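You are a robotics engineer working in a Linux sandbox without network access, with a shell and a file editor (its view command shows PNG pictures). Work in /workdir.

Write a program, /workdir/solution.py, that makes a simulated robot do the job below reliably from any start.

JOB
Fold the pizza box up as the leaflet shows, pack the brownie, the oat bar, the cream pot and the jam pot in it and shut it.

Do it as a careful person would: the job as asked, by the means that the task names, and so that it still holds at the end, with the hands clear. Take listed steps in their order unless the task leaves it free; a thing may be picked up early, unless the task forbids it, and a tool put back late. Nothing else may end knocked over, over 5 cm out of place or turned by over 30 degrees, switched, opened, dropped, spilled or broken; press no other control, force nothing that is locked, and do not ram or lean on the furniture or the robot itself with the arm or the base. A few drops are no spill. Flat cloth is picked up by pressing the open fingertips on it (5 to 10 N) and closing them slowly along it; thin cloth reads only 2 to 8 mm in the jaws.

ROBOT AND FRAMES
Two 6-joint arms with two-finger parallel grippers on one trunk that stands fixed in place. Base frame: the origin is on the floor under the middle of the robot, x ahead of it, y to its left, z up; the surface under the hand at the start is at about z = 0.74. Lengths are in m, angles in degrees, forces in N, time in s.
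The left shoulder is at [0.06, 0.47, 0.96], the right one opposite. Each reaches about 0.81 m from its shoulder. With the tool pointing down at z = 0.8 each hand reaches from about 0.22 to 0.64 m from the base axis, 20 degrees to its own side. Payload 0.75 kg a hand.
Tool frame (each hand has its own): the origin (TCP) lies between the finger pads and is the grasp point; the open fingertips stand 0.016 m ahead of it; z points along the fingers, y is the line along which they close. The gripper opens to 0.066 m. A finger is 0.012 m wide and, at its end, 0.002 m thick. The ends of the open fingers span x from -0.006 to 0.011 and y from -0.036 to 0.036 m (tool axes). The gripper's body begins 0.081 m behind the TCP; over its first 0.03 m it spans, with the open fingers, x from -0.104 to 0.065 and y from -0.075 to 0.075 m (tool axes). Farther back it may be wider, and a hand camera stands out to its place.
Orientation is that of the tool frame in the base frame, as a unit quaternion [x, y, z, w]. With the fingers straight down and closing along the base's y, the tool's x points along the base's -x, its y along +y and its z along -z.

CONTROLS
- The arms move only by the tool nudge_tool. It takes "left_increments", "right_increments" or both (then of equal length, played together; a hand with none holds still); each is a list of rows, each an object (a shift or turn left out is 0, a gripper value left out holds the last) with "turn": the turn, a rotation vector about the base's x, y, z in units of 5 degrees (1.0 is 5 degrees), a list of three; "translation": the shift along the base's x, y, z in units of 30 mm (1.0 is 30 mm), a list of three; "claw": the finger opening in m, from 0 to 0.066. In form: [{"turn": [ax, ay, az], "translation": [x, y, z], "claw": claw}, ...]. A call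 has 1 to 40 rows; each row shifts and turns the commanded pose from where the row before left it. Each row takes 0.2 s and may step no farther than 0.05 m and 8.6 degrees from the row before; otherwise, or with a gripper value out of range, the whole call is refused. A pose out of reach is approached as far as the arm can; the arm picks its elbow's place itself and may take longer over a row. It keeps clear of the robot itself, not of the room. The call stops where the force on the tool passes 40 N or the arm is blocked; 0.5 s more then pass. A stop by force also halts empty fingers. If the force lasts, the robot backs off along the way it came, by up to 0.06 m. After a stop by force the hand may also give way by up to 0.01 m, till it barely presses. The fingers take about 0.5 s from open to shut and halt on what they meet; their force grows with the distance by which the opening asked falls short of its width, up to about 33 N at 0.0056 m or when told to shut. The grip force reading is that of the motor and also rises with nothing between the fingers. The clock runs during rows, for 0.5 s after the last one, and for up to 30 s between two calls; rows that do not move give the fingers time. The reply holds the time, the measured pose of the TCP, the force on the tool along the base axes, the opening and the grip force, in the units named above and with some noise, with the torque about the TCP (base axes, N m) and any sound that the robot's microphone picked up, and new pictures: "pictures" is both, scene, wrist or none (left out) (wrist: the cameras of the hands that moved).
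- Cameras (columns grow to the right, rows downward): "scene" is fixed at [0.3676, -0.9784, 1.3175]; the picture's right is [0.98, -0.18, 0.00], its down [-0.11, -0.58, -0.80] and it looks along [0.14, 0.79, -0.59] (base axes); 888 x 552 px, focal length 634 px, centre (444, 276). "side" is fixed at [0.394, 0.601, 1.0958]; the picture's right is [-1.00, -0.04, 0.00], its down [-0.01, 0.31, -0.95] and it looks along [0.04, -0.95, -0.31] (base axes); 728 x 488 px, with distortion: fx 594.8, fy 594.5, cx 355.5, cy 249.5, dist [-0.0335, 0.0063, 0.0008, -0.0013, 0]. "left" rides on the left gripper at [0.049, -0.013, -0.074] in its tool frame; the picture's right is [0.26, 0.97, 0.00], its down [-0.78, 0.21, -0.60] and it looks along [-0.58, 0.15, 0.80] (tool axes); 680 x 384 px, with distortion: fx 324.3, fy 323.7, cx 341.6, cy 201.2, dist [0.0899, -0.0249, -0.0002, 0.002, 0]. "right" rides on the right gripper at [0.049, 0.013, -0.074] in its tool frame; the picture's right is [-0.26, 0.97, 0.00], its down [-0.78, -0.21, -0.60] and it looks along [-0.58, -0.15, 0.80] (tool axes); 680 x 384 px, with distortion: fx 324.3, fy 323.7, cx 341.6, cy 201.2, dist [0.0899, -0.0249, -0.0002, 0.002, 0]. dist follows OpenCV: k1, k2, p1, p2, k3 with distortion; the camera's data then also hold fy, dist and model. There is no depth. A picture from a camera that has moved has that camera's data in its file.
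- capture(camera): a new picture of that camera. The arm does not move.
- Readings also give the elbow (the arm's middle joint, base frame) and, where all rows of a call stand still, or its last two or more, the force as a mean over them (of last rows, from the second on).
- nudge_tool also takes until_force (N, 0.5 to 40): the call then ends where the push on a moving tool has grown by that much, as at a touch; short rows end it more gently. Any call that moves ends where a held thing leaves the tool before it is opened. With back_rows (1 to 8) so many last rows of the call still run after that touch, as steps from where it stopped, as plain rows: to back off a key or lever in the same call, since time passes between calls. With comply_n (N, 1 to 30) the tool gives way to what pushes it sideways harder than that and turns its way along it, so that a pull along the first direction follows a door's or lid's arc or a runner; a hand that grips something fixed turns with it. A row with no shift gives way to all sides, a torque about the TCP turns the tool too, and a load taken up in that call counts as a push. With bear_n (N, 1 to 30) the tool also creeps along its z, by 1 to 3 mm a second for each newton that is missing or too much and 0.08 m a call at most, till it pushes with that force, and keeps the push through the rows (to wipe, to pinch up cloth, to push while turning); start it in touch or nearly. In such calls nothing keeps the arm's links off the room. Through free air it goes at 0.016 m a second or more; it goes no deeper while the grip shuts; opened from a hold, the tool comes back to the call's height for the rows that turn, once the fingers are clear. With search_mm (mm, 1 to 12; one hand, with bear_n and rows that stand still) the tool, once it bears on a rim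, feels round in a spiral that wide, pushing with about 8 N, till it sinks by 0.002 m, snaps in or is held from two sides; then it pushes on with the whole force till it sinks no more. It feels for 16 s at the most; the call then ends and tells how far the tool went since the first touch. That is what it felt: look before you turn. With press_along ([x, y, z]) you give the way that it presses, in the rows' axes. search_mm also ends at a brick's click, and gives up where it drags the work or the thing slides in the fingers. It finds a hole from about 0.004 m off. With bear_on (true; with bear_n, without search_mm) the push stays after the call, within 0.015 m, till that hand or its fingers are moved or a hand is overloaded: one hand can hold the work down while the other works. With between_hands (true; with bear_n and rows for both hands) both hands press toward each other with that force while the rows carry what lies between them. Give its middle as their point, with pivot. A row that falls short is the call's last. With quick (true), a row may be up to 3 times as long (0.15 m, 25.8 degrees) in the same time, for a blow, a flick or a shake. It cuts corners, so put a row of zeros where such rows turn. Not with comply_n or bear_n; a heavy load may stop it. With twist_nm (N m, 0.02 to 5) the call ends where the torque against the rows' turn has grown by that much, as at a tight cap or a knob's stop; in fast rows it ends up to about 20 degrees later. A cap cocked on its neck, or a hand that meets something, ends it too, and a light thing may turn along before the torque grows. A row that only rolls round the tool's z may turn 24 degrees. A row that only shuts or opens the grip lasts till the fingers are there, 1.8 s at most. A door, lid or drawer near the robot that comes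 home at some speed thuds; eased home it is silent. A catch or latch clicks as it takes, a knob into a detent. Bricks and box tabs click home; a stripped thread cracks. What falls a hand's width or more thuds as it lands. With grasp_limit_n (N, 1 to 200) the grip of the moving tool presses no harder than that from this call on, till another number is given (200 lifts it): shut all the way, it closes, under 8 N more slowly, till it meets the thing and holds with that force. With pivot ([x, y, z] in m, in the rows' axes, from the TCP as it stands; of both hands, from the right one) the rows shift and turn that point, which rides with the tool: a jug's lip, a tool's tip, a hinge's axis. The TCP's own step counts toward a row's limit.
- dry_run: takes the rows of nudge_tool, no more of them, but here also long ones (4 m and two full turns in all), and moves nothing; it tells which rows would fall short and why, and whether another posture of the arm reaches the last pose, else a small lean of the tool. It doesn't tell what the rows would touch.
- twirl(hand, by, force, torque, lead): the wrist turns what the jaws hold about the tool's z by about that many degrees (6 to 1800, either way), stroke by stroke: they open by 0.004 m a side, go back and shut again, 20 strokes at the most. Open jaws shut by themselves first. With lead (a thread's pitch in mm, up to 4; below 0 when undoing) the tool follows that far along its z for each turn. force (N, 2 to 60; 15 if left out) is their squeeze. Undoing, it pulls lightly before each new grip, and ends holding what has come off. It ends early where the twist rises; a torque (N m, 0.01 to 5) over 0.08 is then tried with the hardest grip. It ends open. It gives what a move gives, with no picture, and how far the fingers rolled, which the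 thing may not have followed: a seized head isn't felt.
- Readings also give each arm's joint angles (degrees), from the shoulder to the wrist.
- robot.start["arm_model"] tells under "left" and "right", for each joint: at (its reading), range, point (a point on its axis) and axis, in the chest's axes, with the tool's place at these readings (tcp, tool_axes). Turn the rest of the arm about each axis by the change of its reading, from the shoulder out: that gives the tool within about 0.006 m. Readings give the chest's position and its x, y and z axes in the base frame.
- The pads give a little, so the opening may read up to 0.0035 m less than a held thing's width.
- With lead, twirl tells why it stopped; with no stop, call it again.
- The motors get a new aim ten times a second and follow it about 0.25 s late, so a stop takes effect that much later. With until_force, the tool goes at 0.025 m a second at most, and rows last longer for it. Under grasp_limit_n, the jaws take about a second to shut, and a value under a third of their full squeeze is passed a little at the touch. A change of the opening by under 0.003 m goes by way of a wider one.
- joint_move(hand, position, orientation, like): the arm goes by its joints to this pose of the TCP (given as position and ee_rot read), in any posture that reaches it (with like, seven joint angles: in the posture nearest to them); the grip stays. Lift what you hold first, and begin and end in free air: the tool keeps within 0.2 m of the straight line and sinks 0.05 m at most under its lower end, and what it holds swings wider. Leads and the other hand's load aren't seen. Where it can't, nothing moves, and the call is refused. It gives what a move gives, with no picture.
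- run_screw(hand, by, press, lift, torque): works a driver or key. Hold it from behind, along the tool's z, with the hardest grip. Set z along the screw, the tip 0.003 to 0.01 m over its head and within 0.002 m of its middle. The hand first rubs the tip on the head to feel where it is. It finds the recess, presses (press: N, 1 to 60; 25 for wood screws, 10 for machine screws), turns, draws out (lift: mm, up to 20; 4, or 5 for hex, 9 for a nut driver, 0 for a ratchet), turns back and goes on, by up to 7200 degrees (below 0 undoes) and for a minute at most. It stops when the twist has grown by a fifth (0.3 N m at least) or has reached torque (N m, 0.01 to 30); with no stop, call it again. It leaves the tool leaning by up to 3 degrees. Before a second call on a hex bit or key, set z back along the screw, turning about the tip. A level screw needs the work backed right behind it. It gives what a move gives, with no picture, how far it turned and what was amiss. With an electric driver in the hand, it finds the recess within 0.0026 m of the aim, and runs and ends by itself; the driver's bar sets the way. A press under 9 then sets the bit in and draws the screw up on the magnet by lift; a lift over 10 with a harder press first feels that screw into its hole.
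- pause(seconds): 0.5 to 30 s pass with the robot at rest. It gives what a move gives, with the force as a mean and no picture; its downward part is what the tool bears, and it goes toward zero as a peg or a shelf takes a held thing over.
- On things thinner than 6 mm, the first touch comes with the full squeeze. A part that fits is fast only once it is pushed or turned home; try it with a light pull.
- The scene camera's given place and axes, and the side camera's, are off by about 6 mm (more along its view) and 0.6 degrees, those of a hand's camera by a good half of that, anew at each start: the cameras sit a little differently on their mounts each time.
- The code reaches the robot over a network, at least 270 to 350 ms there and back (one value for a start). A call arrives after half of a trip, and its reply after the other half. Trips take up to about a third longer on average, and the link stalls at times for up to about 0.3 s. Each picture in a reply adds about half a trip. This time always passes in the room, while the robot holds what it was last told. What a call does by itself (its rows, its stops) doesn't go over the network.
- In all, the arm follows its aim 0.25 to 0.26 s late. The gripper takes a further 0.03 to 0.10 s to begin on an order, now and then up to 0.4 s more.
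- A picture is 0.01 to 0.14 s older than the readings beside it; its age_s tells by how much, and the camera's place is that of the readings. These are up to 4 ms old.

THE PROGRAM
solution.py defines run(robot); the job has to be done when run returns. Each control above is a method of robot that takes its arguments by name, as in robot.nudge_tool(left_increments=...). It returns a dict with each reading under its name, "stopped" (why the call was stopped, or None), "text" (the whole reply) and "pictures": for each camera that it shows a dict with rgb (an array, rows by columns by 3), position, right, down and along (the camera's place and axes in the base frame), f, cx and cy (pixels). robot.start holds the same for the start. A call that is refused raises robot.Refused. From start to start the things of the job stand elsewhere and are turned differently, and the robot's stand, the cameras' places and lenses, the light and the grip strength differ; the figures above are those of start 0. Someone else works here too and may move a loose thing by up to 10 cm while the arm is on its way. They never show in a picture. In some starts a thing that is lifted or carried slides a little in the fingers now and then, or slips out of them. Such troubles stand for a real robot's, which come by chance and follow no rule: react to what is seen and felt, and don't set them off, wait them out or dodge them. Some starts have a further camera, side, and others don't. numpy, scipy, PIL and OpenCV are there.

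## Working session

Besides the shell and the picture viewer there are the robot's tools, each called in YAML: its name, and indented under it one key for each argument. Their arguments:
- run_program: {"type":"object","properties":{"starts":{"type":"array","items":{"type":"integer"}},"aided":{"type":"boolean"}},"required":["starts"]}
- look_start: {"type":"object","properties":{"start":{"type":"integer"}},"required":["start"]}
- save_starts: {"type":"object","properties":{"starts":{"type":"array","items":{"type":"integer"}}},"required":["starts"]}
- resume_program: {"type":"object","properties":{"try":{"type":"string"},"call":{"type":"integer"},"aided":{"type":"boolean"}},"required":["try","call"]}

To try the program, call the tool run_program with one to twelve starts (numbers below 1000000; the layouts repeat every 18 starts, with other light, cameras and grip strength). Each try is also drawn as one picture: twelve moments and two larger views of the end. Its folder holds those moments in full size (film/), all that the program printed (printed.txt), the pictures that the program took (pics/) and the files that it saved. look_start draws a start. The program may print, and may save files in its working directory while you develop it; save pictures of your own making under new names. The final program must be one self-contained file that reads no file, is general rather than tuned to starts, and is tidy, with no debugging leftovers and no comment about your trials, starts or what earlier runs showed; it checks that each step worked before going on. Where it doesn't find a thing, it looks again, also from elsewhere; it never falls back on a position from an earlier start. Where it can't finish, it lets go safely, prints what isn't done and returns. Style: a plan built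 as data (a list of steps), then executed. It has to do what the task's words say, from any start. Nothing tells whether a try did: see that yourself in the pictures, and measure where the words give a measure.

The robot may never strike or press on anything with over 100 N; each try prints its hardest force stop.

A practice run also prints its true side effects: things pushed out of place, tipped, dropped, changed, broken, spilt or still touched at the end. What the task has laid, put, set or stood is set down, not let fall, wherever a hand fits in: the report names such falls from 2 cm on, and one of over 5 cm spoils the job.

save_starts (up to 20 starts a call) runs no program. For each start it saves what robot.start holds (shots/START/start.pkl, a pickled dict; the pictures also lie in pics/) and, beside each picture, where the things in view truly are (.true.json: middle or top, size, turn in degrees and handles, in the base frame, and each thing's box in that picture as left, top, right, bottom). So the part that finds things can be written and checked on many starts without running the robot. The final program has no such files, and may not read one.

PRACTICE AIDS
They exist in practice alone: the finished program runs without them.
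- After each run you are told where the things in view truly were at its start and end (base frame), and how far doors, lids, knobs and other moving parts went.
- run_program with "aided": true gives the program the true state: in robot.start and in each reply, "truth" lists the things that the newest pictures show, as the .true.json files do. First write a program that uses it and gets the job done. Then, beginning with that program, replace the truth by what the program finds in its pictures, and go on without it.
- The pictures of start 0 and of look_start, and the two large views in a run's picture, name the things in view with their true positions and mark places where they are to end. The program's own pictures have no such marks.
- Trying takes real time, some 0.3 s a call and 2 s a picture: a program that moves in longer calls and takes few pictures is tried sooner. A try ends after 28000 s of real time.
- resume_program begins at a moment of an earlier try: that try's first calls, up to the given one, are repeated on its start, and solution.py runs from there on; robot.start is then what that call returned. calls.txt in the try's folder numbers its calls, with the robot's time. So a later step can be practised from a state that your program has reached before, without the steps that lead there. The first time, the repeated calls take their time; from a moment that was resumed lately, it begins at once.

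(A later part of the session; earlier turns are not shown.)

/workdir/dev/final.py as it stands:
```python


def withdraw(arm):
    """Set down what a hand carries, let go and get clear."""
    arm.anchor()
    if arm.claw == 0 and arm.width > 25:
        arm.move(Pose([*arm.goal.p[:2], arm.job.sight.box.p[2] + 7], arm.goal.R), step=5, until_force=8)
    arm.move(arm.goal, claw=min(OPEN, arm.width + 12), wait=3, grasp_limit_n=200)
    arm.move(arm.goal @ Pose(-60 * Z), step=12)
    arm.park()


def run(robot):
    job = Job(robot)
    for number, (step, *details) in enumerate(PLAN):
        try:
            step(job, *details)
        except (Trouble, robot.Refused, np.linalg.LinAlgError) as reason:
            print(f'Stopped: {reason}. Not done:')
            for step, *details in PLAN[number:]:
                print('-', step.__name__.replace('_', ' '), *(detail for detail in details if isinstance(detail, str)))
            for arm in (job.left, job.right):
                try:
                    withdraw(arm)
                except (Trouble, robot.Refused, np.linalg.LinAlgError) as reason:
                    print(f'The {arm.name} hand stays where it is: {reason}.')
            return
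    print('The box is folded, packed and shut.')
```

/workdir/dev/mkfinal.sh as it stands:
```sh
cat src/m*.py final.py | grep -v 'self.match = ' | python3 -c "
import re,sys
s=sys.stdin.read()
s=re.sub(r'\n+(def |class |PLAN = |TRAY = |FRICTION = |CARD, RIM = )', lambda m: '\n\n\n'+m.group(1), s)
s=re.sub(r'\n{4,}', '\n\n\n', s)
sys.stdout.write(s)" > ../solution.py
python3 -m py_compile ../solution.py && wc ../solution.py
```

```bash
cd /workdir/dev; sh mkfinal.sh; sed -n 1,590p ../solution.py
```

```text
 1903 11984 93903 ../solution.py
"""Fold a pizza box blank, pack four snacks in it and shut it.

Lengths are in mm and angles in degrees. The box frame lies on the table under the middle of
the box's floor: x toward its right side, y toward its lid, z up.
"""
import cv2
import numpy as np
from scipy.ndimage import map_coordinates
from scipy.optimize import minimize
from scipy.spatial.transform import Rotation

X, Y, Z = np.eye(3)
TIP = np.array([3.2, 0, 16])
OPEN = 66.0


class Trouble(Exception):
    """A step could not be finished."""


def vec(*values):
    return np.array(values, float)


def unit(v):
    return v / np.linalg.norm(v, axis=-1, keepdims=True)


def polar(angle):
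    return vec(np.cos(np.radians(angle)), np.sin(np.radians(angle)))


def ramp(value, low, high):
    return np.clip((value - low) / (high - low), 0, 1)


def turn(axis, angle):
    return cv2.Rodrigues(np.radians(angle) * np.asarray(axis, float))[0]


def rotvec(R):
    return Rotation.from_matrix(R).as_rotvec(degrees=True)


def wrap(angle):
    return (angle + 180) % 360 - 180


class Pose:
    """A rigid placement; pose @ pose chains two, pose(points) carries points."""

    def __init__(self, p=(0, 0, 0), R=np.eye(3)):
        self.p, self.R = np.array(p, float), R

    def __matmul__(self, other):
        return Pose(self(other.p), self.R @ other.R)

    def __call__(self, points):
        return np.asarray(points, float) @ self.R.T + self.p

    def __add__(self, shift):
        return Pose(self.p + shift, self.R)

    def inv(self):
        return Pose(-self.p @ self.R, self.R.T)

    def near(self, other, shift, spin):
        return np.linalg.norm(self.p - other.p) < shift and np.linalg.norm(rotvec(self.R @ other.R.T)) < spin

    def toward(self, other, share):
        return Pose(self.p + share * (other.p - self.p), turn(rotvec(other.R @ self.R.T), share) @ self.R)


def swing(point, axis, angle):
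    """The turn about a line."""
    R = turn(axis, angle)
    return Pose(point - R @ point, R)


class Chain:
    """An arm's six joints, from the shoulder to the middle between the fingertips."""
    JOINTS = [0, 1, 3, 4, 5, 6]

    def __init__(self, model, chest):
        self.zero = np.array(model['at'])[self.JOINTS]
        self.range = np.array(model['range'])[self.JOINTS]
        self.points = chest(1000 * np.array(model['point'])[self.JOINTS])
        self.axes = unit(np.array(model['axis'])[self.JOINTS]) @ chest.R.T
        tool = Pose(1000 * np.array(model['tcp']), Rotation.from_matrix(np.array(model['tool_axes']).T).as_matrix())
        self.tool = chest @ tool @ Pose(TIP)

    def forward(self, q):
        """The fingertips' pose and each joint's axis and point."""
        R, p, axes, points = np.eye(3), np.zeros(3), np.empty((6, 3)), np.empty((6, 3))
        for i in range(6):
            axes[i], points[i] = R @ self.axes[i], R @ self.points[i] + p
            R = R @ turn(self.axes[i], q[i] - self.zero[i])
            p = points[i] - R @ self.points[i]
        return Pose(p, R) @ self.tool, axes, points

    def inverse(self, pose, q):
        """The joint angles near q for a pose, and how far they miss it."""
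        for _ in range(40):
            now, axes, points = self.forward(q)
            miss = np.r_[pose.p - now.p, 200 * np.radians(rotvec(pose.R @ now.R.T))]
            if np.linalg.norm(miss) < 0.02:
                break
            J = np.vstack([np.cross(axes, now.p - points).T, 200 * axes.T])
            step = np.degrees(J.T @ np.linalg.solve(J @ J.T + 10 * np.eye(6), miss))
            q = np.clip(q + step * min(1, 20 / np.abs(step).max()), *self.range.T)
        return q, np.linalg.norm(miss)

    def weight(self, q):
        """Roughly the torque that the arm's own weight puts on each joint, in N m."""
        pose, axes, points = self.forward(q)
        masses = [(0.9, pose(vec(15, 0, -136)), 6), (0.7, (points[2] + points[4]) / 2, 3), (1.2, (points[1] + points[2]) / 2, 2)]
        return sum(-0.00981 * kg * np.cross(axes, at - points)[:, 2] * (np.arange(6) < n) for kg, at, n in masses)


CARD, RIM = 3.0, 46.0


class Panel:
    """A convex piece of the blank, as it lies flat, with the crease that joins it to its parent."""

    def __init__(self, parent, crease, out, outline):
        self.parent, self.out = parent, vec(*out, 0)
        self.crease, self.axis = vec(*crease, CARD / 2), np.cross(self.out, Z)
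        self.outline = np.array(outline, float)
        along = np.roll(self.outline, -1, 0) - self.outline
        normals = unit(along[:, ::-1] * [1, -1])
        self.normals = normals * np.sign((self.outline[0] - self.outline.mean(0)) @ normals[0])
        self.planes = np.vstack([Z, -Z, np.c_[self.normals, np.zeros(len(normals))]])
        self.limits = np.r_[CARD, 0, (self.normals * self.outline).sum(1)]

    def covers(self, points):
        return (points[:, :2] @ self.normals.T <= self.limits[2:]).all(1)


def strip(y0, half0, y1, half1, x=0):
    return [(x - half0, y0), (x + half0, y0), (x + half1, y1), (x - half1, y1)]


def blank():
    panels = {
        'floor': Panel(None, (0, 0), (0, 1), strip(-91.5, 86.5, 91.5, 86.5)),
        'front wall': Panel('floor', (0, -91.5), (0, -1), strip(-91.5, 88, -134.6, 88)),
        'wall top': Panel('front wall', (0, -134.6), (0, -1), strip(-134.6, 83.5, -141.6, 83.5)),
        'inner wall': Panel('wall top', (0, -141.6), (0, -1), strip(-141.6, 83.5, -182.3, 81.2)),
        'back wall': Panel('floor', (0, 91.5), (0, 1), strip(91.5, 87, 135.2, 87)),
        'lid': Panel('back wall', (0, 135.2), (0, 1), strip(135.2, 82.7, 308, 82.7)),
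        'lid flap': Panel('lid', (0, 308.6), (0, 1), strip(308, 77.3, 342, 66))}
    for side, s in (('right', 1), ('left', -1)):
        for name, parent, crease, out, outline in [
                ('side', 'floor', (86.5, 0), (1, 0), [(86.5, -88), (129.8, -88), (129.8, 88), (86.5, 88)]),
                ('front ear', side + ' side', (0, -88), (0, -1), [(90, -88), (90, -143.8), (118, -143.8), (128, -123), (128, -88)]),
                ('back ear', side + ' side', (0, 88), (0, 1), [(90, 88), (90, 138.2), (118, 138.2), (128, 118), (128, 88)]),
                ('lid wing', 'lid', (81.5, 0), (1, 0), [(82.7, 139.5), (94.5, 144.4), (106.8, 159), (117.3, 178.6), (117.3, 287), (82.7, 301.2)]),
                ('tab', 'inner wall', (0, -182), (0, -1), strip(-182.3, 16.5, -185.2, 15, 48))]:
            panels[f'{side} {name}'] = Panel(parent, np.multiply(crease, [s, 1]), np.multiply(out, [s, 1]), np.multiply(outline, [s, 1]))
    return panels


PANELS = blank()
NAMES = list(PANELS)
SLOTS = [Panel(None, (0, 0), (0, 1), strip(-86.8, 18, -82.4, 18, x)) for x in (-47.8, 47.8)]


def folded(angles):
    """Each panel's pose in the box frame."""
    poses = {'floor': Pose()}
    for name, panel in list(PANELS.items())[1:]:
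        poses[name] = poses[panel.parent] @ swing(panel.crease, panel.axis, angles[name])
    return poses


def hangs_on(name, ancestor):
    return name is not None and (name == ancestor or hangs_on(PANELS[name].parent, ancestor))


def rim_points(panel, spacing):
    points, normals = [], []
    for a, b, normal in zip(panel.outline, np.roll(panel.outline, -1, 0), panel.normals):
        length = np.linalg.norm(b - a)
        if length > 8:
            for share in np.linspace(2.5 / length, 1 - 2.5 / length, max(2, round(length / spacing))):
                points.append([*(a + share * (b - a)), CARD])
                normals.append([*normal, 0])
    return np.reshape(points, (-1, 3)), np.reshape(normals, (-1, 3))


def joined(points, normals):
    """Whether the blank goes on beyond these points of a panel's rim."""
    return np.any([panel.covers(points + 0.5 * normals) for panel in PANELS.values()], 0)


def card_edges():
    """Points on the cut edges of both faces and on the creases' outside, in the flat blank: panel, place and direction."""
    parts = []
    for name, panel in [*PANELS.items(), *(('floor', slot) for slot in SLOTS)]:
        points, normals = rim_points(panel, 5)
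        slot = panel in SLOTS
        for face, keep in ((points, slot | ~joined(points, normals)), (points - CARD * Z, np.full(len(points), not slot))):
            parts.append((np.full(keep.sum(), NAMES.index(name)), face[keep], np.cross(Z, normals[keep])))
    return [np.concatenate(column) for column in zip(*parts)]


EDGE_PANEL, EDGE_POINT, EDGE_ALONG = card_edges()
WHITE = {name: np.r_[True, True, joined((panel.outline + np.roll(panel.outline, -1, 0)) / 2, panel.normals)] for name, panel in PANELS.items()}
OWNERS = np.array([[hangs_on(name, ancestor) for ancestor in NAMES] for name in NAMES])


def cast(poses, origin, rays):
    """For rays in the box frame: how bright a face they first meet (1 white, less in shade, 0 none), and how far away."""
    depth, white = np.full(len(rays), np.inf), np.zeros(len(rays))
    for name, panel in PANELS.items():
        start, ways = poses[name].inv()(origin), rays @ poses[name].R
        rate = ways @ panel.planes.T + 1e-12
        reach = (panel.limits - panel.planes @ start) / rate
        entries = np.where(rate < 0, reach, -np.inf)
        enter = entries.max(1)
        hit = (enter > 0) & (enter < np.where(rate > 0, reach, np.inf).min(1)) & (enter < depth)
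        faces = WHITE[name] * np.where(panel.planes @ poses[name].R[2] > 0.5, 1, 0.3)
        face = np.r_[1, faces[1:]][entries[hit].argmax(1)]
        if name == 'floor':
            face *= ~np.any([slot.covers(start + enter[hit, None] * ways[hit]) for slot in SLOTS], 0)
        depth[hit], white[hit] = enter[hit], face
    return white, depth


class Picture:
    """A camera's picture, with the lens and the place that the robot reports for it."""

    def __init__(self, camera, data, joints=None, opening=OPEN):
        self.camera, self.rgb, self.joints, self.opening = camera, np.asarray(data['rgb']), joints, opening
        self.focal = vec(data['f'], data.get('fy', data['f']))
        self.centre = vec(data['cx'], data['cy'])
        self.dist = np.array(data.get('dist', np.zeros(5)), float)
        axes = Rotation.from_matrix(np.array([data['right'], data['down'], data['along']]).T).as_matrix()
        self.reported = Pose(1000 * np.array(data['position']), axes)
        self.size = vec(*self.rgb.shape[1::-1])
        light, red, yellow = cv2.split(against_wood(self.rgb))
        self.wood = ramp(cv2.GaussianBlur(red + yellow, (0, 0), 1), -0.22, -0.08) * ramp(light, -1.1, -0.7)
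        self.blue = cv2.GaussianBlur(self.rgb[:, :, 2].astype(np.float32), (0, 0), 0.7)
        self.bright = np.percentile(self.blue, 97)
        self.glow = cv2.dilate(np.max(self.rgb, 2), np.ones((7, 7)))
        self.clear = np.ones(self.blue.shape, np.uint8)
        self.gaps = None

    def project(self, points):
        """Pixels of points given in the camera's axes."""
        xy = np.clip(points[..., :2] / np.maximum(points[..., 2:], 1), -1.5, 1.5)
        k1, k2, p1, p2, k3 = self.dist
        r = (xy * xy).sum(-1, keepdims=True)
        skew = 2 * xy * (xy @ [p2, p1])[..., None] + r * [p2, p1]
        return (xy * (1 + r * (k1 + r * (k2 + r * k3))) + skew) * self.focal + self.centre

    def rays(self, pixels):
        xy = (pixels - self.centre) / self.focal
        for _ in range(5):
            rays = np.concatenate([xy, np.ones_like(xy[..., :1])], -1)
            xy = xy + (pixels - self.project(rays * 10)) / self.focal
        return unit(np.concatenate([xy, np.ones_like(xy[..., :1])], -1))

    def at(self, pixels):
        """The rows and columns of these pixels."""
        u, v = np.moveaxis(np.clip(pixels + 0.5, 0, self.size - 1).astype(int), -1, 0)
        return v, u

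    def shows(self, pixels):
        return ((pixels > 5) & (pixels < self.size - 6)).all(-1) & (self.clear[self.at(pixels)] > 0)

    def lit(self, pixels):
        """Whether there is anything bright near these pixels."""
        return self.glow[self.at(pixels)] > 0.3 * self.bright

    def gap(self, pixels, normals, most):
        """How far each pixel is from a white-to-dark edge that faces the way of its normal, as a share of most;
        more where its white side lies on bare wood."""
        if self.gaps is None:
            level = np.log(self.blue * (1 - 0.3 * self.wood) + 0.08 * self.bright)
            gx, gy = (cv2.Sobel(level, cv2.CV_32F, *d) / 8 for d in ((1, 0), (0, 1)))
            ridge = cv2.Canny((gx * 2000).astype(np.int16), (gy * 2000).astype(np.int16), 130, 200, L2gradient=True) > 0
            ridge &= (cv2.dilate(self.blue, np.ones((5, 5))) > 0.42 * self.bright) & (self.clear > 0)
            facing = np.degrees(np.arctan2(-gy, -gx))
            self.gaps = np.array([cv2.distanceTransform(np.uint8(~(ridge & (np.abs(wrap(facing - 22.5 * k)) < 28))), cv2.DIST_L2, 3) for k in range(16)])
        k = np.round(np.degrees(np.arctan2(normals[..., 1], normals[..., 0])) / 22.5).astype(int) % 16
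        bare = 0.7 * self.wood[self.at(pixels - 0.7 * most * normals)]
        return np.where(self.shows(pixels), np.minimum(self.gaps[(k, *self.at(pixels))] / most, 1) + bare, 0.7)

    def edges(self, pixels, normals, reach, level=None):
        """The offset along each normal to a white-to-dark edge; whether there is one; whether the spot is lit."""
        steps = np.arange(-reach - 2, reach + 2.1, 0.5)
        line = pixels[:, None] + steps[None, :, None] * normals[:, None]
        value = map_coordinates(self.blue if level is None else level, [line[..., 1], line[..., 0]], order=1, mode='nearest')
        before, after = value[:, :-8], value[:, 8:]
        slope = value[:, 3:-5] - value[:, 5:-3]
        good = (np.minimum(after, value[:, 6:-2]) < 0.72 * before) & (before > 0.35 * self.bright)
        k = (slope * good * (1 - 0.3 * np.abs(steps[4:-4]) / reach)).argmax(1)
        rows = np.arange(len(k))
        found = good[rows, k] & (k > 0) & (k < slope.shape[1] - 1)
        k = np.clip(k, 1, slope.shape[1] - 2)
        a, b, c = (slope[rows, k + i] for i in (-1, 0, 1))
        offset = steps[k + 4] + 0.5 * np.clip(0.5 * (a - c) / np.minimum(a - 2 * b + c, -1e-6), -1, 1)
        return offset, found, value.max(1) > 0.35 * self.bright


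def against_wood(rgb):
    """How much lighter, redder and yellower than the table each pixel is, in logarithms."""
    red, green, blue = np.moveaxis(np.log(cv2.GaussianBlur(np.float32(rgb), (0, 0), 0.6) + 4), -1, 0)
    shades = np.dstack([red, red - green, green - blue])
    wood = (np.abs(shades - [4.9, 0.3, 0.39]) < [0.7, 0.12, 0.13]).all(-1)
    return shades - np.float32(np.median(shades[wood], 0) if wood.sum() > 500 else [4.9, 0.3, 0.39])


def sample(weights, count):
    """So many entries, evenly spread by their weights."""
    return np.searchsorted(np.cumsum(weights), (np.arange(count) + 0.5) / count * weights.sum())


def finger_edges():
    """Points on the outline of the open fingertips as a hand's camera sees them, in the fingertips' frame."""
    points, dark, along = [], [], []
    for s in (1, -1):
< truncated lines 326-328 >
...share in np.linspace(0.2, 0.8, 6):
                points.append(a + share * (b - a))
                along.append(unit(b - a))
                dark.append(inward)
    return np.array(points), np.array(along), np.array(dark)


FINGER_POINT, FINGER_ALONG, FINGER_DARK = finger_edges()
FINGER_HULL = np.array([(6.8, 31, 2), (-6.5, 31, 2), (6.8, 36, 2), (18, 35, -62), (-28, 35, -62), (14, 74, -62), (-28, 74, -62)])


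class Sight:
    """What the pictures tell, as one Kalman filter: the box's place and fold angles, and the errors of the
    arms' readings and of the cameras' mounts. Each picture's card edges are matched with a model of the blank."""

    def __init__(self, chains):
        self.chains, self.index, spread = chains, {}, []
        parts = [('box', [150, 150, 2, 30]), ('folds', [0.01] * len(NAMES)), ('scene', [8] * 3 + [0.7] * 3), ('shake', [0.3] * 3 + [0.08] * 3)]
        for hand in chains:
            parts += [(hand, [3, 3, 5, 0.3, 0.3, 0.3]), (hand + ' foot', [4, 4, 4]),
                      (hand + ' joints', [0.8, 1, 1, 2, 2, 3.5]), (hand + ' sag', [0.001, 0.05, 0.05, 0.3, 0.3, 0.001])]
        for name, sigmas in parts:
            self.index[name] = np.arange(len(spread), len(spread) + len(sigmas))
            spread += sigmas
        self.x, self.P = np.zeros(len(spread)), np.diag(np.square(spread))
        self.x[self.index['box']] = 430, -220, 740, 180
        for hand in chains:
            self.x[self.index[hand + ' sag']] = 0, 0.08, 0, -0.25, -0.35, 0

    def __getitem__(self, name):
        return self.x[self.index[name]]

    def fold_index(self, name):
        return self.index['folds'][NAMES.index(name)]

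    @property
    def box(self):
        return Pose(self['box'][:3], turn(Z, self['box'][3]))

    @property
    def angles(self):
        return dict(zip(NAMES, self['folds']))

    def bend(self, hand, q):
        """How far the true joint angles lie from their readings."""
        return self[hand + ' joints'] + self[hand + ' sag'] * self.chains[hand].weight(q)

    def hand(self, hand, q):
        """Where the fingertips truly are at these joint readings."""
        return self.chains[hand].forward(q + self.bend(hand, q))[0] + self[hand + ' foot']

    def doubt(self, shift=0.0, spin=0.0, folds=None):
        """Allow for the box having moved, and for creases having changed by about so much: {panel: (angle, spread)}."""
        i = self.index['box']
        self.P[i, i] += np.square([shift, shift, 0, spin])
        for name, (angle, spread) in (folds or {}).items():
            i = self.fold_index(name)
            self.P[i, :] = self.P[:, i] = 0
            self.x[i], self.P[i, i] = angle, spread ** 2

    def mount(self, picture):
        """A hand camera's pose in the fingertips' frame."""
        given = self.chains[picture.camera].forward(picture.joints)[0].inv() @ picture.reported
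        return given @ Pose(self[picture.camera][:3], turn(self[picture.camera][3:], 1))

    def eye(self, picture):
        if picture.joints is None:
            pose = picture.reported @ Pose(self['scene'][:3], turn(self['scene'][3:], 1))
        else:
            pose = self.hand(picture.camera, picture.joints) @ self.mount(picture)
        return pose @ Pose(self['shake'][:3], turn(self['shake'][3:], 1))

    def mask_fingers(self, picture):
        if picture.joints is not None:
            for s in (1, -1):
                pixels = picture.project(self.mount(picture).inv()((FINGER_HULL + (picture.opening - OPEN) / 2 * Y) * [1, s, 1]))
                cv2.fillConvexPoly(picture.clear, cv2.convexHull(pixels.astype(np.int32)), 0)

    def outline(self, picture, among=None):
        """The model's white-to-dark edges in a picture: their numbers, places in the box frame, pixels, normals and brightness."""
        poses, eye = folded(self.angles), self.box.inv() @ self.eye(picture)
        n = np.arange(len(EDGE_PANEL)) if among is None else np.flatnonzero(among[EDGE_PANEL])
        R, p = (np.array([getattr(poses[name], part) for name in NAMES])[EDGE_PANEL[n]] for part in 'Rp')
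        points = np.einsum('nij,nj->ni', R, EDGE_POINT[n]) + p
        local = eye.inv()(points)
        pixels = picture.project(local)
        run = picture.project(eye.inv()(points + np.einsum('nij,nj->ni', R, EDGE_ALONG[n]))) - pixels
        keep = picture.shows(pixels) & (local[:, 2] > 20) & (np.linalg.norm(run, axis=1) > 0.25 * picture.focal[0] / local[:, 2])
        n, points, pixels, normals = n[keep], points[keep], pixels[keep], unit(run[keep])[:, ::-1] * [1, -1]
        probes = pixels[:, None] + vec(-1.7, -0.5, 0.5, 1.7)[:, None] * normals[:, None]
        bright, depth = (a.reshape(-1, 4) for a in cast(poses, eye.p, picture.rays(probes.reshape(-1, 2)) @ eye.R.T))
        white = bright > 0
        own = np.abs(depth[:, 1:3].min(1) - np.linalg.norm(points - eye.p, axis=1)) < 5
        keep = own & (white[:, 0] == white[:, 1]) & (white[:, 1] != white[:, 2]) & (white[:, 2] == white[:, 3])
        return n[keep], points[keep], pixels[keep], (normals * np.where(white[:, :1], 1, -1))[keep], bright[keep].max(1)

    def slopes(self, picture, n, points):
        """How the pixels of these model points move with each entry of the state."""
        box, eye, poses = self.box, self.eye(picture), folded(self.angles)
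        world, degree = box(points), np.radians(1)
        moves = np.zeros((len(points), len(self.x), 3))
        i = self.index['box']
        moves[:, i[:3]] = np.eye(3)
        moves[:, i[3]] = degree * np.cross(Z, world - box.p)
        for k, name in enumerate(NAMES[1:], 1):
            hinge = box @ poses[name]
            moves[:, self.fold_index(name)] = degree * OWNERS[EDGE_PANEL[n], k, None] * np.cross(hinge.R @ PANELS[name].axis, world - hinge(PANELS[name].crease))
        if picture.joints is not None:
            hand = picture.camera
            _, axes, joints = self.chains[hand].forward(picture.joints + self.bend(hand, picture.joints))
            moves[:, self.index[hand + ' foot']] = -np.eye(3)
            moves[:, self.index[hand + ' joints']] = -degree * np.cross(axes, world[:, None] - joints)
            moves[:, self.index[hand + ' sag']] = moves[:, self.index[hand + ' joints']] * self.chains[hand].weight(picture.joints)[:, None]
        return self.lens_slopes(picture, eye.inv()(world), moves @ eye.R, (picture.camera, 'shake'))

    def lens_slopes(self, picture, local, moves, mounts):
        for name in mounts:
            moves[:, self.index[name][:3]] = -np.eye(3)
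            moves[:, self.index[name][3:]] = -np.radians(1) * np.cross(np.eye(3), local[:, None])
        lens = np.stack([picture.project(local + 0.5 * d) - picture.project(local - 0.5 * d) for d in np.eye(3)], 1)
        return moves @ lens

    def correct(self, prior, slopes, offsets, weights):
        """One step of the iterated update; returns the covariance that goes with it."""
        info = np.linalg.inv(self.P) + slopes.T @ (weights[:, None] * slopes)
        self.x = prior + np.linalg.solve(info, slopes.T @ (weights * (offsets + slopes @ (self.x - prior))))
        return np.linalg.inv(info)

    def see_fingers(self, picture):
        """Place a hand's camera on its hand by where it shows the open fingertips."""
        prior, level = self.x.copy(), cv2.GaussianBlur(np.float32(picture.rgb.max(2)), (0, 0), 0.7)
        for reach in (20, 12, 6, 3, 2):
            back = self.mount(picture).inv()
            pixels = picture.project(back(FINGER_POINT))
            normals = unit(picture.project(back(FINGER_POINT + FINGER_ALONG)) - pixels)[:, ::-1] * [1, -1]
            normals *= np.sign(((picture.project(back(FINGER_POINT + FINGER_DARK)) - pixels) * normals).sum(1))[:, None]
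            offsets, found, _ = picture.edges(pixels, normals, reach, level)
            slopes = self.lens_slopes(picture, back(FINGER_POINT), np.zeros((len(pixels), len(self.x), 3)), (picture.camera,))
            after = self.correct(prior, np.einsum('ndk,nk->nd', slopes, normals), offsets, 0.3 * found / (1 + (3 * offsets / reach) ** 2))
        if found.mean() < 0.75 or np.median(np.abs(offsets)) > 0.8:
            self.x = prior
            return False
        self.P = after
        return True

    def search(self, pictures, prior, among):
        """Move the state to where the model's edges lie best on the pictures', within what is in doubt."""
        root, views = np.linalg.cholesky(self.P), []
        for picture in pictures:
            self.mask_fingers(picture)
            n, points, pixels, normals, bright = self.outline(picture, among)
            if len(n) >= 12:
                some = sample(bright, min(len(n), 160))
                views.append((picture, pixels[some], normals[some], np.einsum('ndk,de->nke', self.slopes(picture, n[some], points[some]), root)))
        if not views:
            return
        slopes = np.concatenate([view[3] for view in views])
        _, strength, modes = np.linalg.svd(slopes.reshape(-1, len(root)) / np.sqrt(len(slopes)), full_matrices=False)
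        modes, strength = modes[strength > 1], strength[strength > 1]
        if not len(modes):
            return
        here, random = modes @ np.linalg.solve(root, self.x - prior), np.random.default_rng(len(slopes))
        best = np.zeros((1, len(modes)))
        for spread in np.geomspace(1.3 * strength[0], 1, 7):
            trials = best[random.integers(len(best), size=900)] + random.normal(size=(900, len(modes))) * np.minimum(1, spread / strength)
            trials = np.vstack([best, trials])
            gaps = [picture.gap(pixels + np.einsum('nke,te->tnk', rates @ modes.T, trials), normals, 3 + 0.6 * spread) for picture, pixels, normals, rates in views]
            best = trials[np.argsort(np.hstack(gaps).mean(1) + 0.004 * ((trials + here) ** 2).sum(1))[:20]]
        self.x = self.x + root @ modes.T @ best[0]

    def update(self, picture, among=None, least=0.5, others=()):
        """Take in a picture, with the help of others of the same moment. False, with nothing changed, if the model does not fit it."""
        i = self.index['shake']
        self.P[i, :] = self.P[:, i] = 0
        self.x[i], self.P[i, i] = 0, np.square([0.3] * 3 + [0.08] * 3)
        prior, self.shown = self.x.copy(), 0
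        self.search([picture, *others], prior, among)
        for reach in (8, 5, 3, 2.5, 2.5):
            n, points, pixels, normals, bright = self.outline(picture, among)
            if len(n) < 12:
                self.x = prior
                return False
            offsets, found, lit = picture.edges(pixels, normals, reach)
            slopes = np.einsum('ndk,nk->nd', self.slopes(picture, n, points), normals)
            after = self.correct(prior, slopes, offsets, 0.2 * found / (1 + (3 * offsets / reach) ** 2))
        near = found & (np.abs(offsets) < 1.5)
        self.shown = bright @ lit
        bare = bright @ picture.wood[picture.at(pixels - 3 * normals)]
        if bright @ near < max(12, least * self.shown) or bare > 0.12 * self.shown + 3:
            self.x = prior
            return False
        self.P = after
        return True

    def find_box(self, picture, span, spin, among=None):
        """Look for the box, folded as it is, anywhere within span and spin of where it was thought to be."""
        self.mask_fingers(picture)
        _, points, pixels, normals, bright = self.outline(picture, among)
        if len(points) < 12:
            return False
        some = sample(bright, 100)
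        back, origin, places = self.eye(picture).inv(), self['box'], []
        shifts = np.mgrid[-span:span + 1:10, -span:span + 1:10, 0:1].reshape(3, -1).T + origin[:3]
        for change in np.arange(-spin, spin + 1, 3):
            trial = picture.project(back(shifts[:, None] + points[some] @ turn(Z, origin[3] + change).T))
            cost = picture.gap(trial, normals[some] @ turn(Z, change)[:2, :2], 12).mean(1)
            places.append((cost.min(), *shifts[cost.argmin()], origin[3] + change))
        x, P, i = self.x, self.P, self.index['box'][[0, 1, 3]]
        for _, *place in sorted(places)[:4]:
            self.x, self.P = x.copy(), P.copy()
            self.x[self.index['box']] = place
            self.P[i, :] = self.P[:, i] = 0
            self.P[i, i] = np.square([12, 12, 3])
            if self.update(picture, among):
                return True
        self.x, self.P = x, P
        return False

    def scan(self, pictures, name, low, high, among):
        """Try a crease at all angles in a range; keep the one that the pictures bear out best, in doubt the one expected."""
        i, angles = self.fold_index(name), np.arange(low, high + 1, 2.0)
        scores = -0.06 * np.abs(angles - self.x[i])
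        for k, self.x[i] in enumerate(angles):
            for picture in pictures:
                _, _, pixels, normals, _ = self.outline(picture, among)
                weight, most = (0.5, 3) if picture.joints is None else (1, 7)
                scores[k] += weight * picture.lit(pixels) @ (0.6 - picture.gap(pixels, normals, most))
        self.doubt(folds={name: (angles[np.argmax(scores)], 2.5)})

    @staticmethod
    def moved(ranges):
        """For each panel, which of these creases move it."""
        return OWNERS[:, [name in ranges for name in NAMES]]

    def observe(self, pictures, ranges, shift):
        """Take in pictures after the box may have slid by about shift, and creases may have moved within ranges.
        False if the first shows enough of the box's place and does not fit, or if the box has gone much farther."""
        names, moved = [name for name in NAMES if name in ranges], self.moved(ranges)
        self.doubt(shift, shift / 4, {name: (np.clip(self.angles[name], *ranges[name]), 0.01) for name in names})
        before = self.x.copy(), self.P.copy()
        found = [(self.update(picture, ~moved.any(1), 0.38 if names else 0.45, pictures[k + 1:]), self.shown > 60) for k, picture in enumerate(pictures)]
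        gone = np.linalg.norm((self.x - before[0])[self.index['box'][:2]])
        if not any(fits for fits, _ in found) or found[0] == (False, True) or gone > 3 * shift + 4:
            self.x, self.P = before
            return False
        for k, name in enumerate(names):
            self.scan(pictures, name, *ranges[name], moved[:, k] & ~moved[:, k + 1:].any(1))
        return not names or any([self.update(picture, least=0.45) for picture in pictures])


FRICTION = vec(0.15, 0.75, 0.4, 0.1, 0.15, 0.15)
STIFFNESS = vec(2.2, 4.4, 4, 1.35, 2.5, 0.18)
# Rays of the right hand's camera in the tool's axes: its middle, and one that passes clear of the fingers.
AHEAD, ABOVE_TIPS = vec(-0.58, -0.15, 0.8), vec(-0.33, -0.09, 0.94)


def down(azimuth):
    """Fingers straight down, with the camera's side toward this azimuth."""
    return turn(Z, azimuth) @ np.diag([1.0, -1, -1])


class Arm:
    """Moves one hand's fingertips to true poses in the base frame, allowing for the joints' errors, friction and give."""
```

```bash
cd /workdir/dev; cat src/m3_arm.py src/m4_job.py
```

```text
FRICTION = vec(0.15, 0.75, 0.4, 0.1, 0.15, 0.15)
STIFFNESS = vec(2.2, 4.4, 4, 1.35, 2.5, 0.18)
# Rays of the right hand's camera in the tool's axes: its middle, and one that passes clear of the fingers.
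AHEAD, ABOVE_TIPS = vec(-0.58, -0.15, 0.8), vec(-0.33, -0.09, 0.94)


def down(azimuth):
    """Fingers straight down, with the camera's side toward this azimuth."""
    return turn(Z, azimuth) @ np.diag([1.0, -1, -1])


class Arm:
    """Moves one hand's fingertips to true poses in the base frame, allowing for the joints' errors, friction and give."""

    def __init__(self, job, name):
        self.job, self.name, self.chain = job, name, job.sight.chains[name]
        self.slack = np.zeros(6)
        self.claw = self.claw_sent = self.width
        self.anchor()

    def reading(self, name):
        return np.array(self.job.reply[f'{self.name}_{name}'])

    @property
    def q(self):
        tool = Pose(1000 * self.reading('position'), Rotation.from_quat(self.reading('ee_rot')).as_matrix())
        return self.chain.inverse(tool @ Pose(TIP), self.reading('joint angles')[Chain.JOINTS])[0]

    @property
    def pose(self):
        return self.job.sight.hand(self.name, self.q)

    @property
    def width(self):
        return 1000 * float(self.reading('gripper_width'))

    def anchor(self):
        """Reckon the next move from where the hand has come to rest."""
        self.q_goal, self.goal, self.load = self.q, self.pose, np.zeros(6)
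        self.aim = self.chain.forward(self.q_goal + FRICTION * self.slack)[0]

    def solve(self, pose, q=None):
        """The joint readings at which the fingertips have this pose, and how far they miss it."""
        sight, miss = self.job.sight, 0
        if q is None:
            way = pose.p - 200 * pose.R[:, 2] - self.chain.points[0]
            mirror = np.sign(self.chain.axes[0, 2])
            q = vec(mirror * np.degrees(np.arctan2(way[1], way[0])), 25, 80, 0, 70, 0)
            q[5] = mirror * rotvec(self.chain.forward(q)[0].R.T @ pose.R)[2]
        for _ in range(2):
            bend = sight.bend(self.name, q)
            q, miss = self.chain.inverse(pose + -sight[self.name + ' foot'], q + bend)
            q = q - bend
        return q, miss

    def reaches(self, pose):
        """Whether the pose is in easy reach."""
        q, miss = self.solve(pose)
        return miss < 1 and q[2] > 36

    def easier(self, path):
        """Which of two ways round, 1 or -1, the wrist takes a path with less strain."""
        return min((1, -1), key=lambda side: max(abs(q[5]) + 100 * miss for q, miss in map(self.solve, path(side))))

    def facing(self, target, R, distance, ray=AHEAD):
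        """A pose in reach from which the hand's camera has a point in view, along this ray."""
        pose = Pose(target - R @ ((distance * ray + vec(46, 13, -90)) * [1, 1 if self.name == 'right' else -1, 1]), R)
        for _ in range(15):
            if not self.reaches(pose):
                pose += 20 * unit((self.chain.points[0] - pose.p) * [1, 1, 0])
        return pose

    def rows_to(self, q, claw):
        """The rows that take the command on to these joint readings. Small changes of the opening are held back, since the jaws would open wide for them."""
        self.slack = np.clip(self.slack + (q - self.q_goal) / 0.12, -1, 1)
        if self.load[2] < -10:
            self.slack[1] = max(self.slack[1], 0.2)
        pose, axes, points = self.chain.forward(q)
        give = (np.cross(axes, pose.p - points) @ self.load[:3] + axes @ self.load[3:]) / 1000 / STIFFNESS
        aim = self.chain.forward(q + FRICTION * self.slack + give)[0]
        shift, spin = aim(-TIP) - self.aim(-TIP), rotvec(aim.R @ self.aim.R.T)
        count = int(max(np.linalg.norm(shift) / 49, np.linalg.norm(spin) / 8.5)) + 1
        self.q_goal, self.aim = q, aim
        row, claw = {'translation': (shift / count / 30).tolist(), 'turn': (spin / count / 5).tolist()}, float(np.clip(claw, 0, OPEN))
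        if abs(claw - self.claw_sent) > 3.05 or claw == OPEN:
            row['claw'], self.claw_sent = claw / 1000, claw
        return [row] * count

    def send(self, rows, free, **options):
        for first in range(0, len(rows), 40):
            reply = self.job.call('nudge_tool', **{self.name + '_increments': rows[first:first + 40]}, **options)
            if reply['stopped']:
                self.slack, self.claw_sent = np.zeros(6), self.width
                break
        if free or reply['stopped']:
            self.anchor()
        return reply

    def move(self, *path, claw=None, step=30, spin=7, free=True, push=None, wait=0, **options):
        """Go straight from pose to pose; claw may list one opening for each. push is the force and the torque
        (N mm, about the fingertips) to put on what the fingers touch; in touch it lasts till another is given."""
        rows, stops, start = [], [], self.load
        end = push if push is not None else np.zeros(6) if free else start
        for pose, self.claw in zip(path, np.broadcast_to(self.claw if claw is None else claw, len(path))):
            count = int(max(np.linalg.norm(pose.p - self.goal.p) / step, np.linalg.norm(rotvec(pose.R @ self.goal.R.T)) / spin)) + 1
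            stops += [(self.goal.toward(pose, i / count), self.claw) for i in range(1, count + 1)]
            self.goal = pose
        stops += stops[-1:] * wait
        for i, (pose, opening) in enumerate(stops, 1):
            q, miss = self.solve(pose, self.q_goal)
            if miss > 6:
                raise Trouble(f'the {self.name} hand cannot reach {pose.p.round()}')
            self.load = start + (end - start) * min(1, i / min(3, len(stops)))
            rows += self.rows_to(q, opening)
        return self.send(rows, free, **options)

    def raised(self, pose, q, height):
        """The joint readings near q that lift a pose to a height, and draw it in if that would stretch the arm."""
        pose, inward = pose + max(0, height - pose.p[2]) * Z, unit((self.chain.points[0] - pose.p) * [1, 1, 0])
        for distance in range(0, 200, 20):
            up = self.solve(pose + distance * inward, q)[0]
            if up[2] > min(q[2], 36) - 1:
                break
        return up

    def travel(self, pose, claw=None, height=850):
        """Go to a pose by the joints, through free air, with the fingertips at that height or higher on the way. An empty hand goes on after a stop."""
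        self.claw = self.claw if claw is None else claw
        q, miss = self.solve(pose)
        if miss > 2:
            raise Trouble(f'the {self.name} hand cannot reach {pose.p.round()}')
        for _ in range(3):
            rows, self.load = [], np.zeros(6)
            for stop in (self.raised(self.goal, self.q_goal, height), self.raised(pose, q, height), q):
                start = self.q_goal
                count = int(np.max(np.abs(stop - start) / [5, 5, 5, 7, 7, 7.5]) + 0.9)
                for i in range(1, count + 1):
                    rows += self.rows_to(start + (stop - start) * i / count, self.claw)
            self.send(rows or self.rows_to(q, self.claw), True)
            if self.claw == 0 or self.pose.near(pose, 45, 15):
                return
        raise Trouble(f'the {self.name} hand is held up on its way')

    def park(self):
        """Get out of the other hand's way and out of the pictures."""
        pose = Pose([370, 520, 980], down(180)) if self.name == 'left' else Pose([330, -430, 1010], down(190))
        if np.linalg.norm(self.goal.p - pose.p) > 30:
            self.travel(pose, claw=OPEN, height=900 if self.name == 'left' else 1000)

    def settle(self, pose, within=1.2, tries=3, **options):
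        """Correct what the soft joints have left of a move."""
        for _ in range(tries):
            if self.pose.near(pose, within, 0.6 * within):
                break
            self.move(pose, wait=1, **options)


class Cell:
    """The robot, its arms and what it has seen."""

    def __init__(self, robot):
        self.robot, self.reply, self.clicks = robot, robot.start, 0
        chest = Pose(1000 * np.array(self.reply['chest position']), np.array(self.reply['chest axes']).T)
        self.sight = Sight({hand: Chain(self.reply['arm_model'][hand], chest) for hand in ('right', 'left')})
        self.right, self.left = Arm(self, 'right'), Arm(self, 'left')

    def call(self, control, **arguments):
        reply = getattr(self.robot, control)(**arguments)
        self.reply = {**self.reply, **reply}
        self.clicks += str(reply.get('heard')).count('click')
        return reply

    def picture(self, camera):
        data = self.call('capture', camera=camera)['pictures'][camera]
        if camera == 'scene':
            return Picture(camera, data)
        arm = getattr(self, camera)
        return Picture(camera, data, arm.q, arm.width)


class Job(Cell):
    """The robot at work on the box."""

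    def __init__(self, robot):
        super().__init__(robot)
        self.snacks, self.edge, self.station = snacks(), None, None

    def look(self, ranges=None, shift=6):
        """See where the box lies, and how the creases named stand within their ranges."""
        sight, ranges = self.sight, ranges or {}
        cameras = ['scene', 'right'] if sight.angles['back wall'] < 15 else ['right', 'scene'] if sight.angles['lid'] > 80 else ['right']
        for attempt in range(4):
            pictures = [self.picture(camera) for camera in cameras]
            if sight.observe(pictures, ranges, shift + 5 * attempt):
                return
            for picture in pictures[:attempt + 1]:
                if sight.find_box(picture, 130, 36, ~sight.moved(ranges).any(1)) and sight.observe(pictures, ranges, 3):
                    return
            self.overlook(*[(0, 0), (60, -30), (-40, 30), (0, 0)][attempt])
        raise Trouble('the box cannot be made out')

    def overlook(self, along=0, azimuth=0):
        """Bring the right hand's camera over the box, high enough to clear a lid that stands up."""
        box = self.sight.box
        self.right.travel(self.right.facing(box([0, along, 0]), box.R @ down(azimuth), 350, ABOVE_TIPS), claw=OPEN, height=1000 * (self.sight.angles['back wall'] > 15))

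    def clear_way(self, arm):
        (self.left if arm is self.right else self.right).park()

    def look_down(self, ranges=None, shift=3):
        self.clear_way(self.right)
        self.overlook()
        self.look(ranges, shift)

    def hover(self, place, claw=OPEN):
        """Bring the right hand to a pose that goes with the box, and look; again if the box has been moved meanwhile."""
        seen = None
        for _ in range(4):
            pose = place()
            if pose.near(self.right.goal, 25, 8):
                return
            self.right.travel(pose, claw=claw)
            if seen and pose.near(seen, 25, 8):
                return
            self.look(shift=2)
            seen = pose
        raise Trouble('the box does not stay in its place')


VIEWS = {'right': [((0, 40), 0, (0, 0), 280), ((0, -80), 70, (0, 20), 200), ((0, 200), -70, (20, 0), 210), ((0, 130), 20, (0, -35), 200)],
         'left': [((0, -60), -70, (0, 0), 360), ((0, -100), -120, (20, 0), 280), ((0, -100), -10, (25, 0), 260), ((0, -80), -60, (20, 15), 290)]}


def table_edge(sight, picture):
    """How far ahead the table's near edge lies: where its wood begins, to the right of the robot's middle."""
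    xs, ys = np.meshgrid(np.arange(120, 420, 4), np.arange(-600, 100, 10))
    pixels = picture.project(sight.eye(picture).inv()(np.dstack([xs, ys, np.full(xs.shape, sight.box.p[2])])))
    u, v = np.moveaxis(np.clip(pixels, 0, picture.size - 1).astype(int), -1, 0)
    red, _, blue = np.moveaxis(cv2.blur(picture.rgb, (3, 3))[v, u].astype(float), -1, 0)
    wood = picture.shows(pixels) & (red > 1.45 * blue + 10) & (red > 0.3 * picture.bright)
    share = wood.mean(0)
    return xs[0, np.argmax(share > 0.35 * share.max())]


def card_share(job, picture, points):
    """At what share of these points, given in the box frame, a picture shows white card."""
    job.sight.mask_fingers(picture)
    pixels = picture.project((job.sight.eye(picture).inv() @ job.sight.box)(points))
    u, v = pixels[picture.shows(pixels)].astype(int).T
    light, _, yellow = against_wood(picture.rgb)[v, u].T
    return np.mean((light > -0.7) & (yellow < -0.17)) if len(u) else 0


def survey(job):
    """Find the blank, and learn the right arm's errors from pictures of it taken in several postures."""
    sight, arm = job.sight, job.right
    job.left.park()
    for spot in ([330, -420, 1020], [300, -150, 1050], [350, -600, 1000]):
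        arm.travel(Pose(spot, down(180)))
        scene = job.picture('scene')
        if sight.find_box(scene, 190, 54):
            break
    else:
        raise Trouble('the blank is not to be seen')
    job.edge = table_edge(sight, scene)
    calibrate(job, job.right)


def calibrate(job, arm):
    """Learn an arm's errors from pictures of the blank taken in several postures."""
    sight = job.sight
    for target, azimuth, lean, distance in VIEWS[arm.name]:
        arm.travel(arm.facing(sight.box([*target, 0]), sight.box.R @ turn([*lean, 0], 1) @ down(azimuth), distance))
        picture = job.picture(arm.name)
        sight.see_fingers(picture)
        if not sight.update(picture):
            job.look(shift=20)
```

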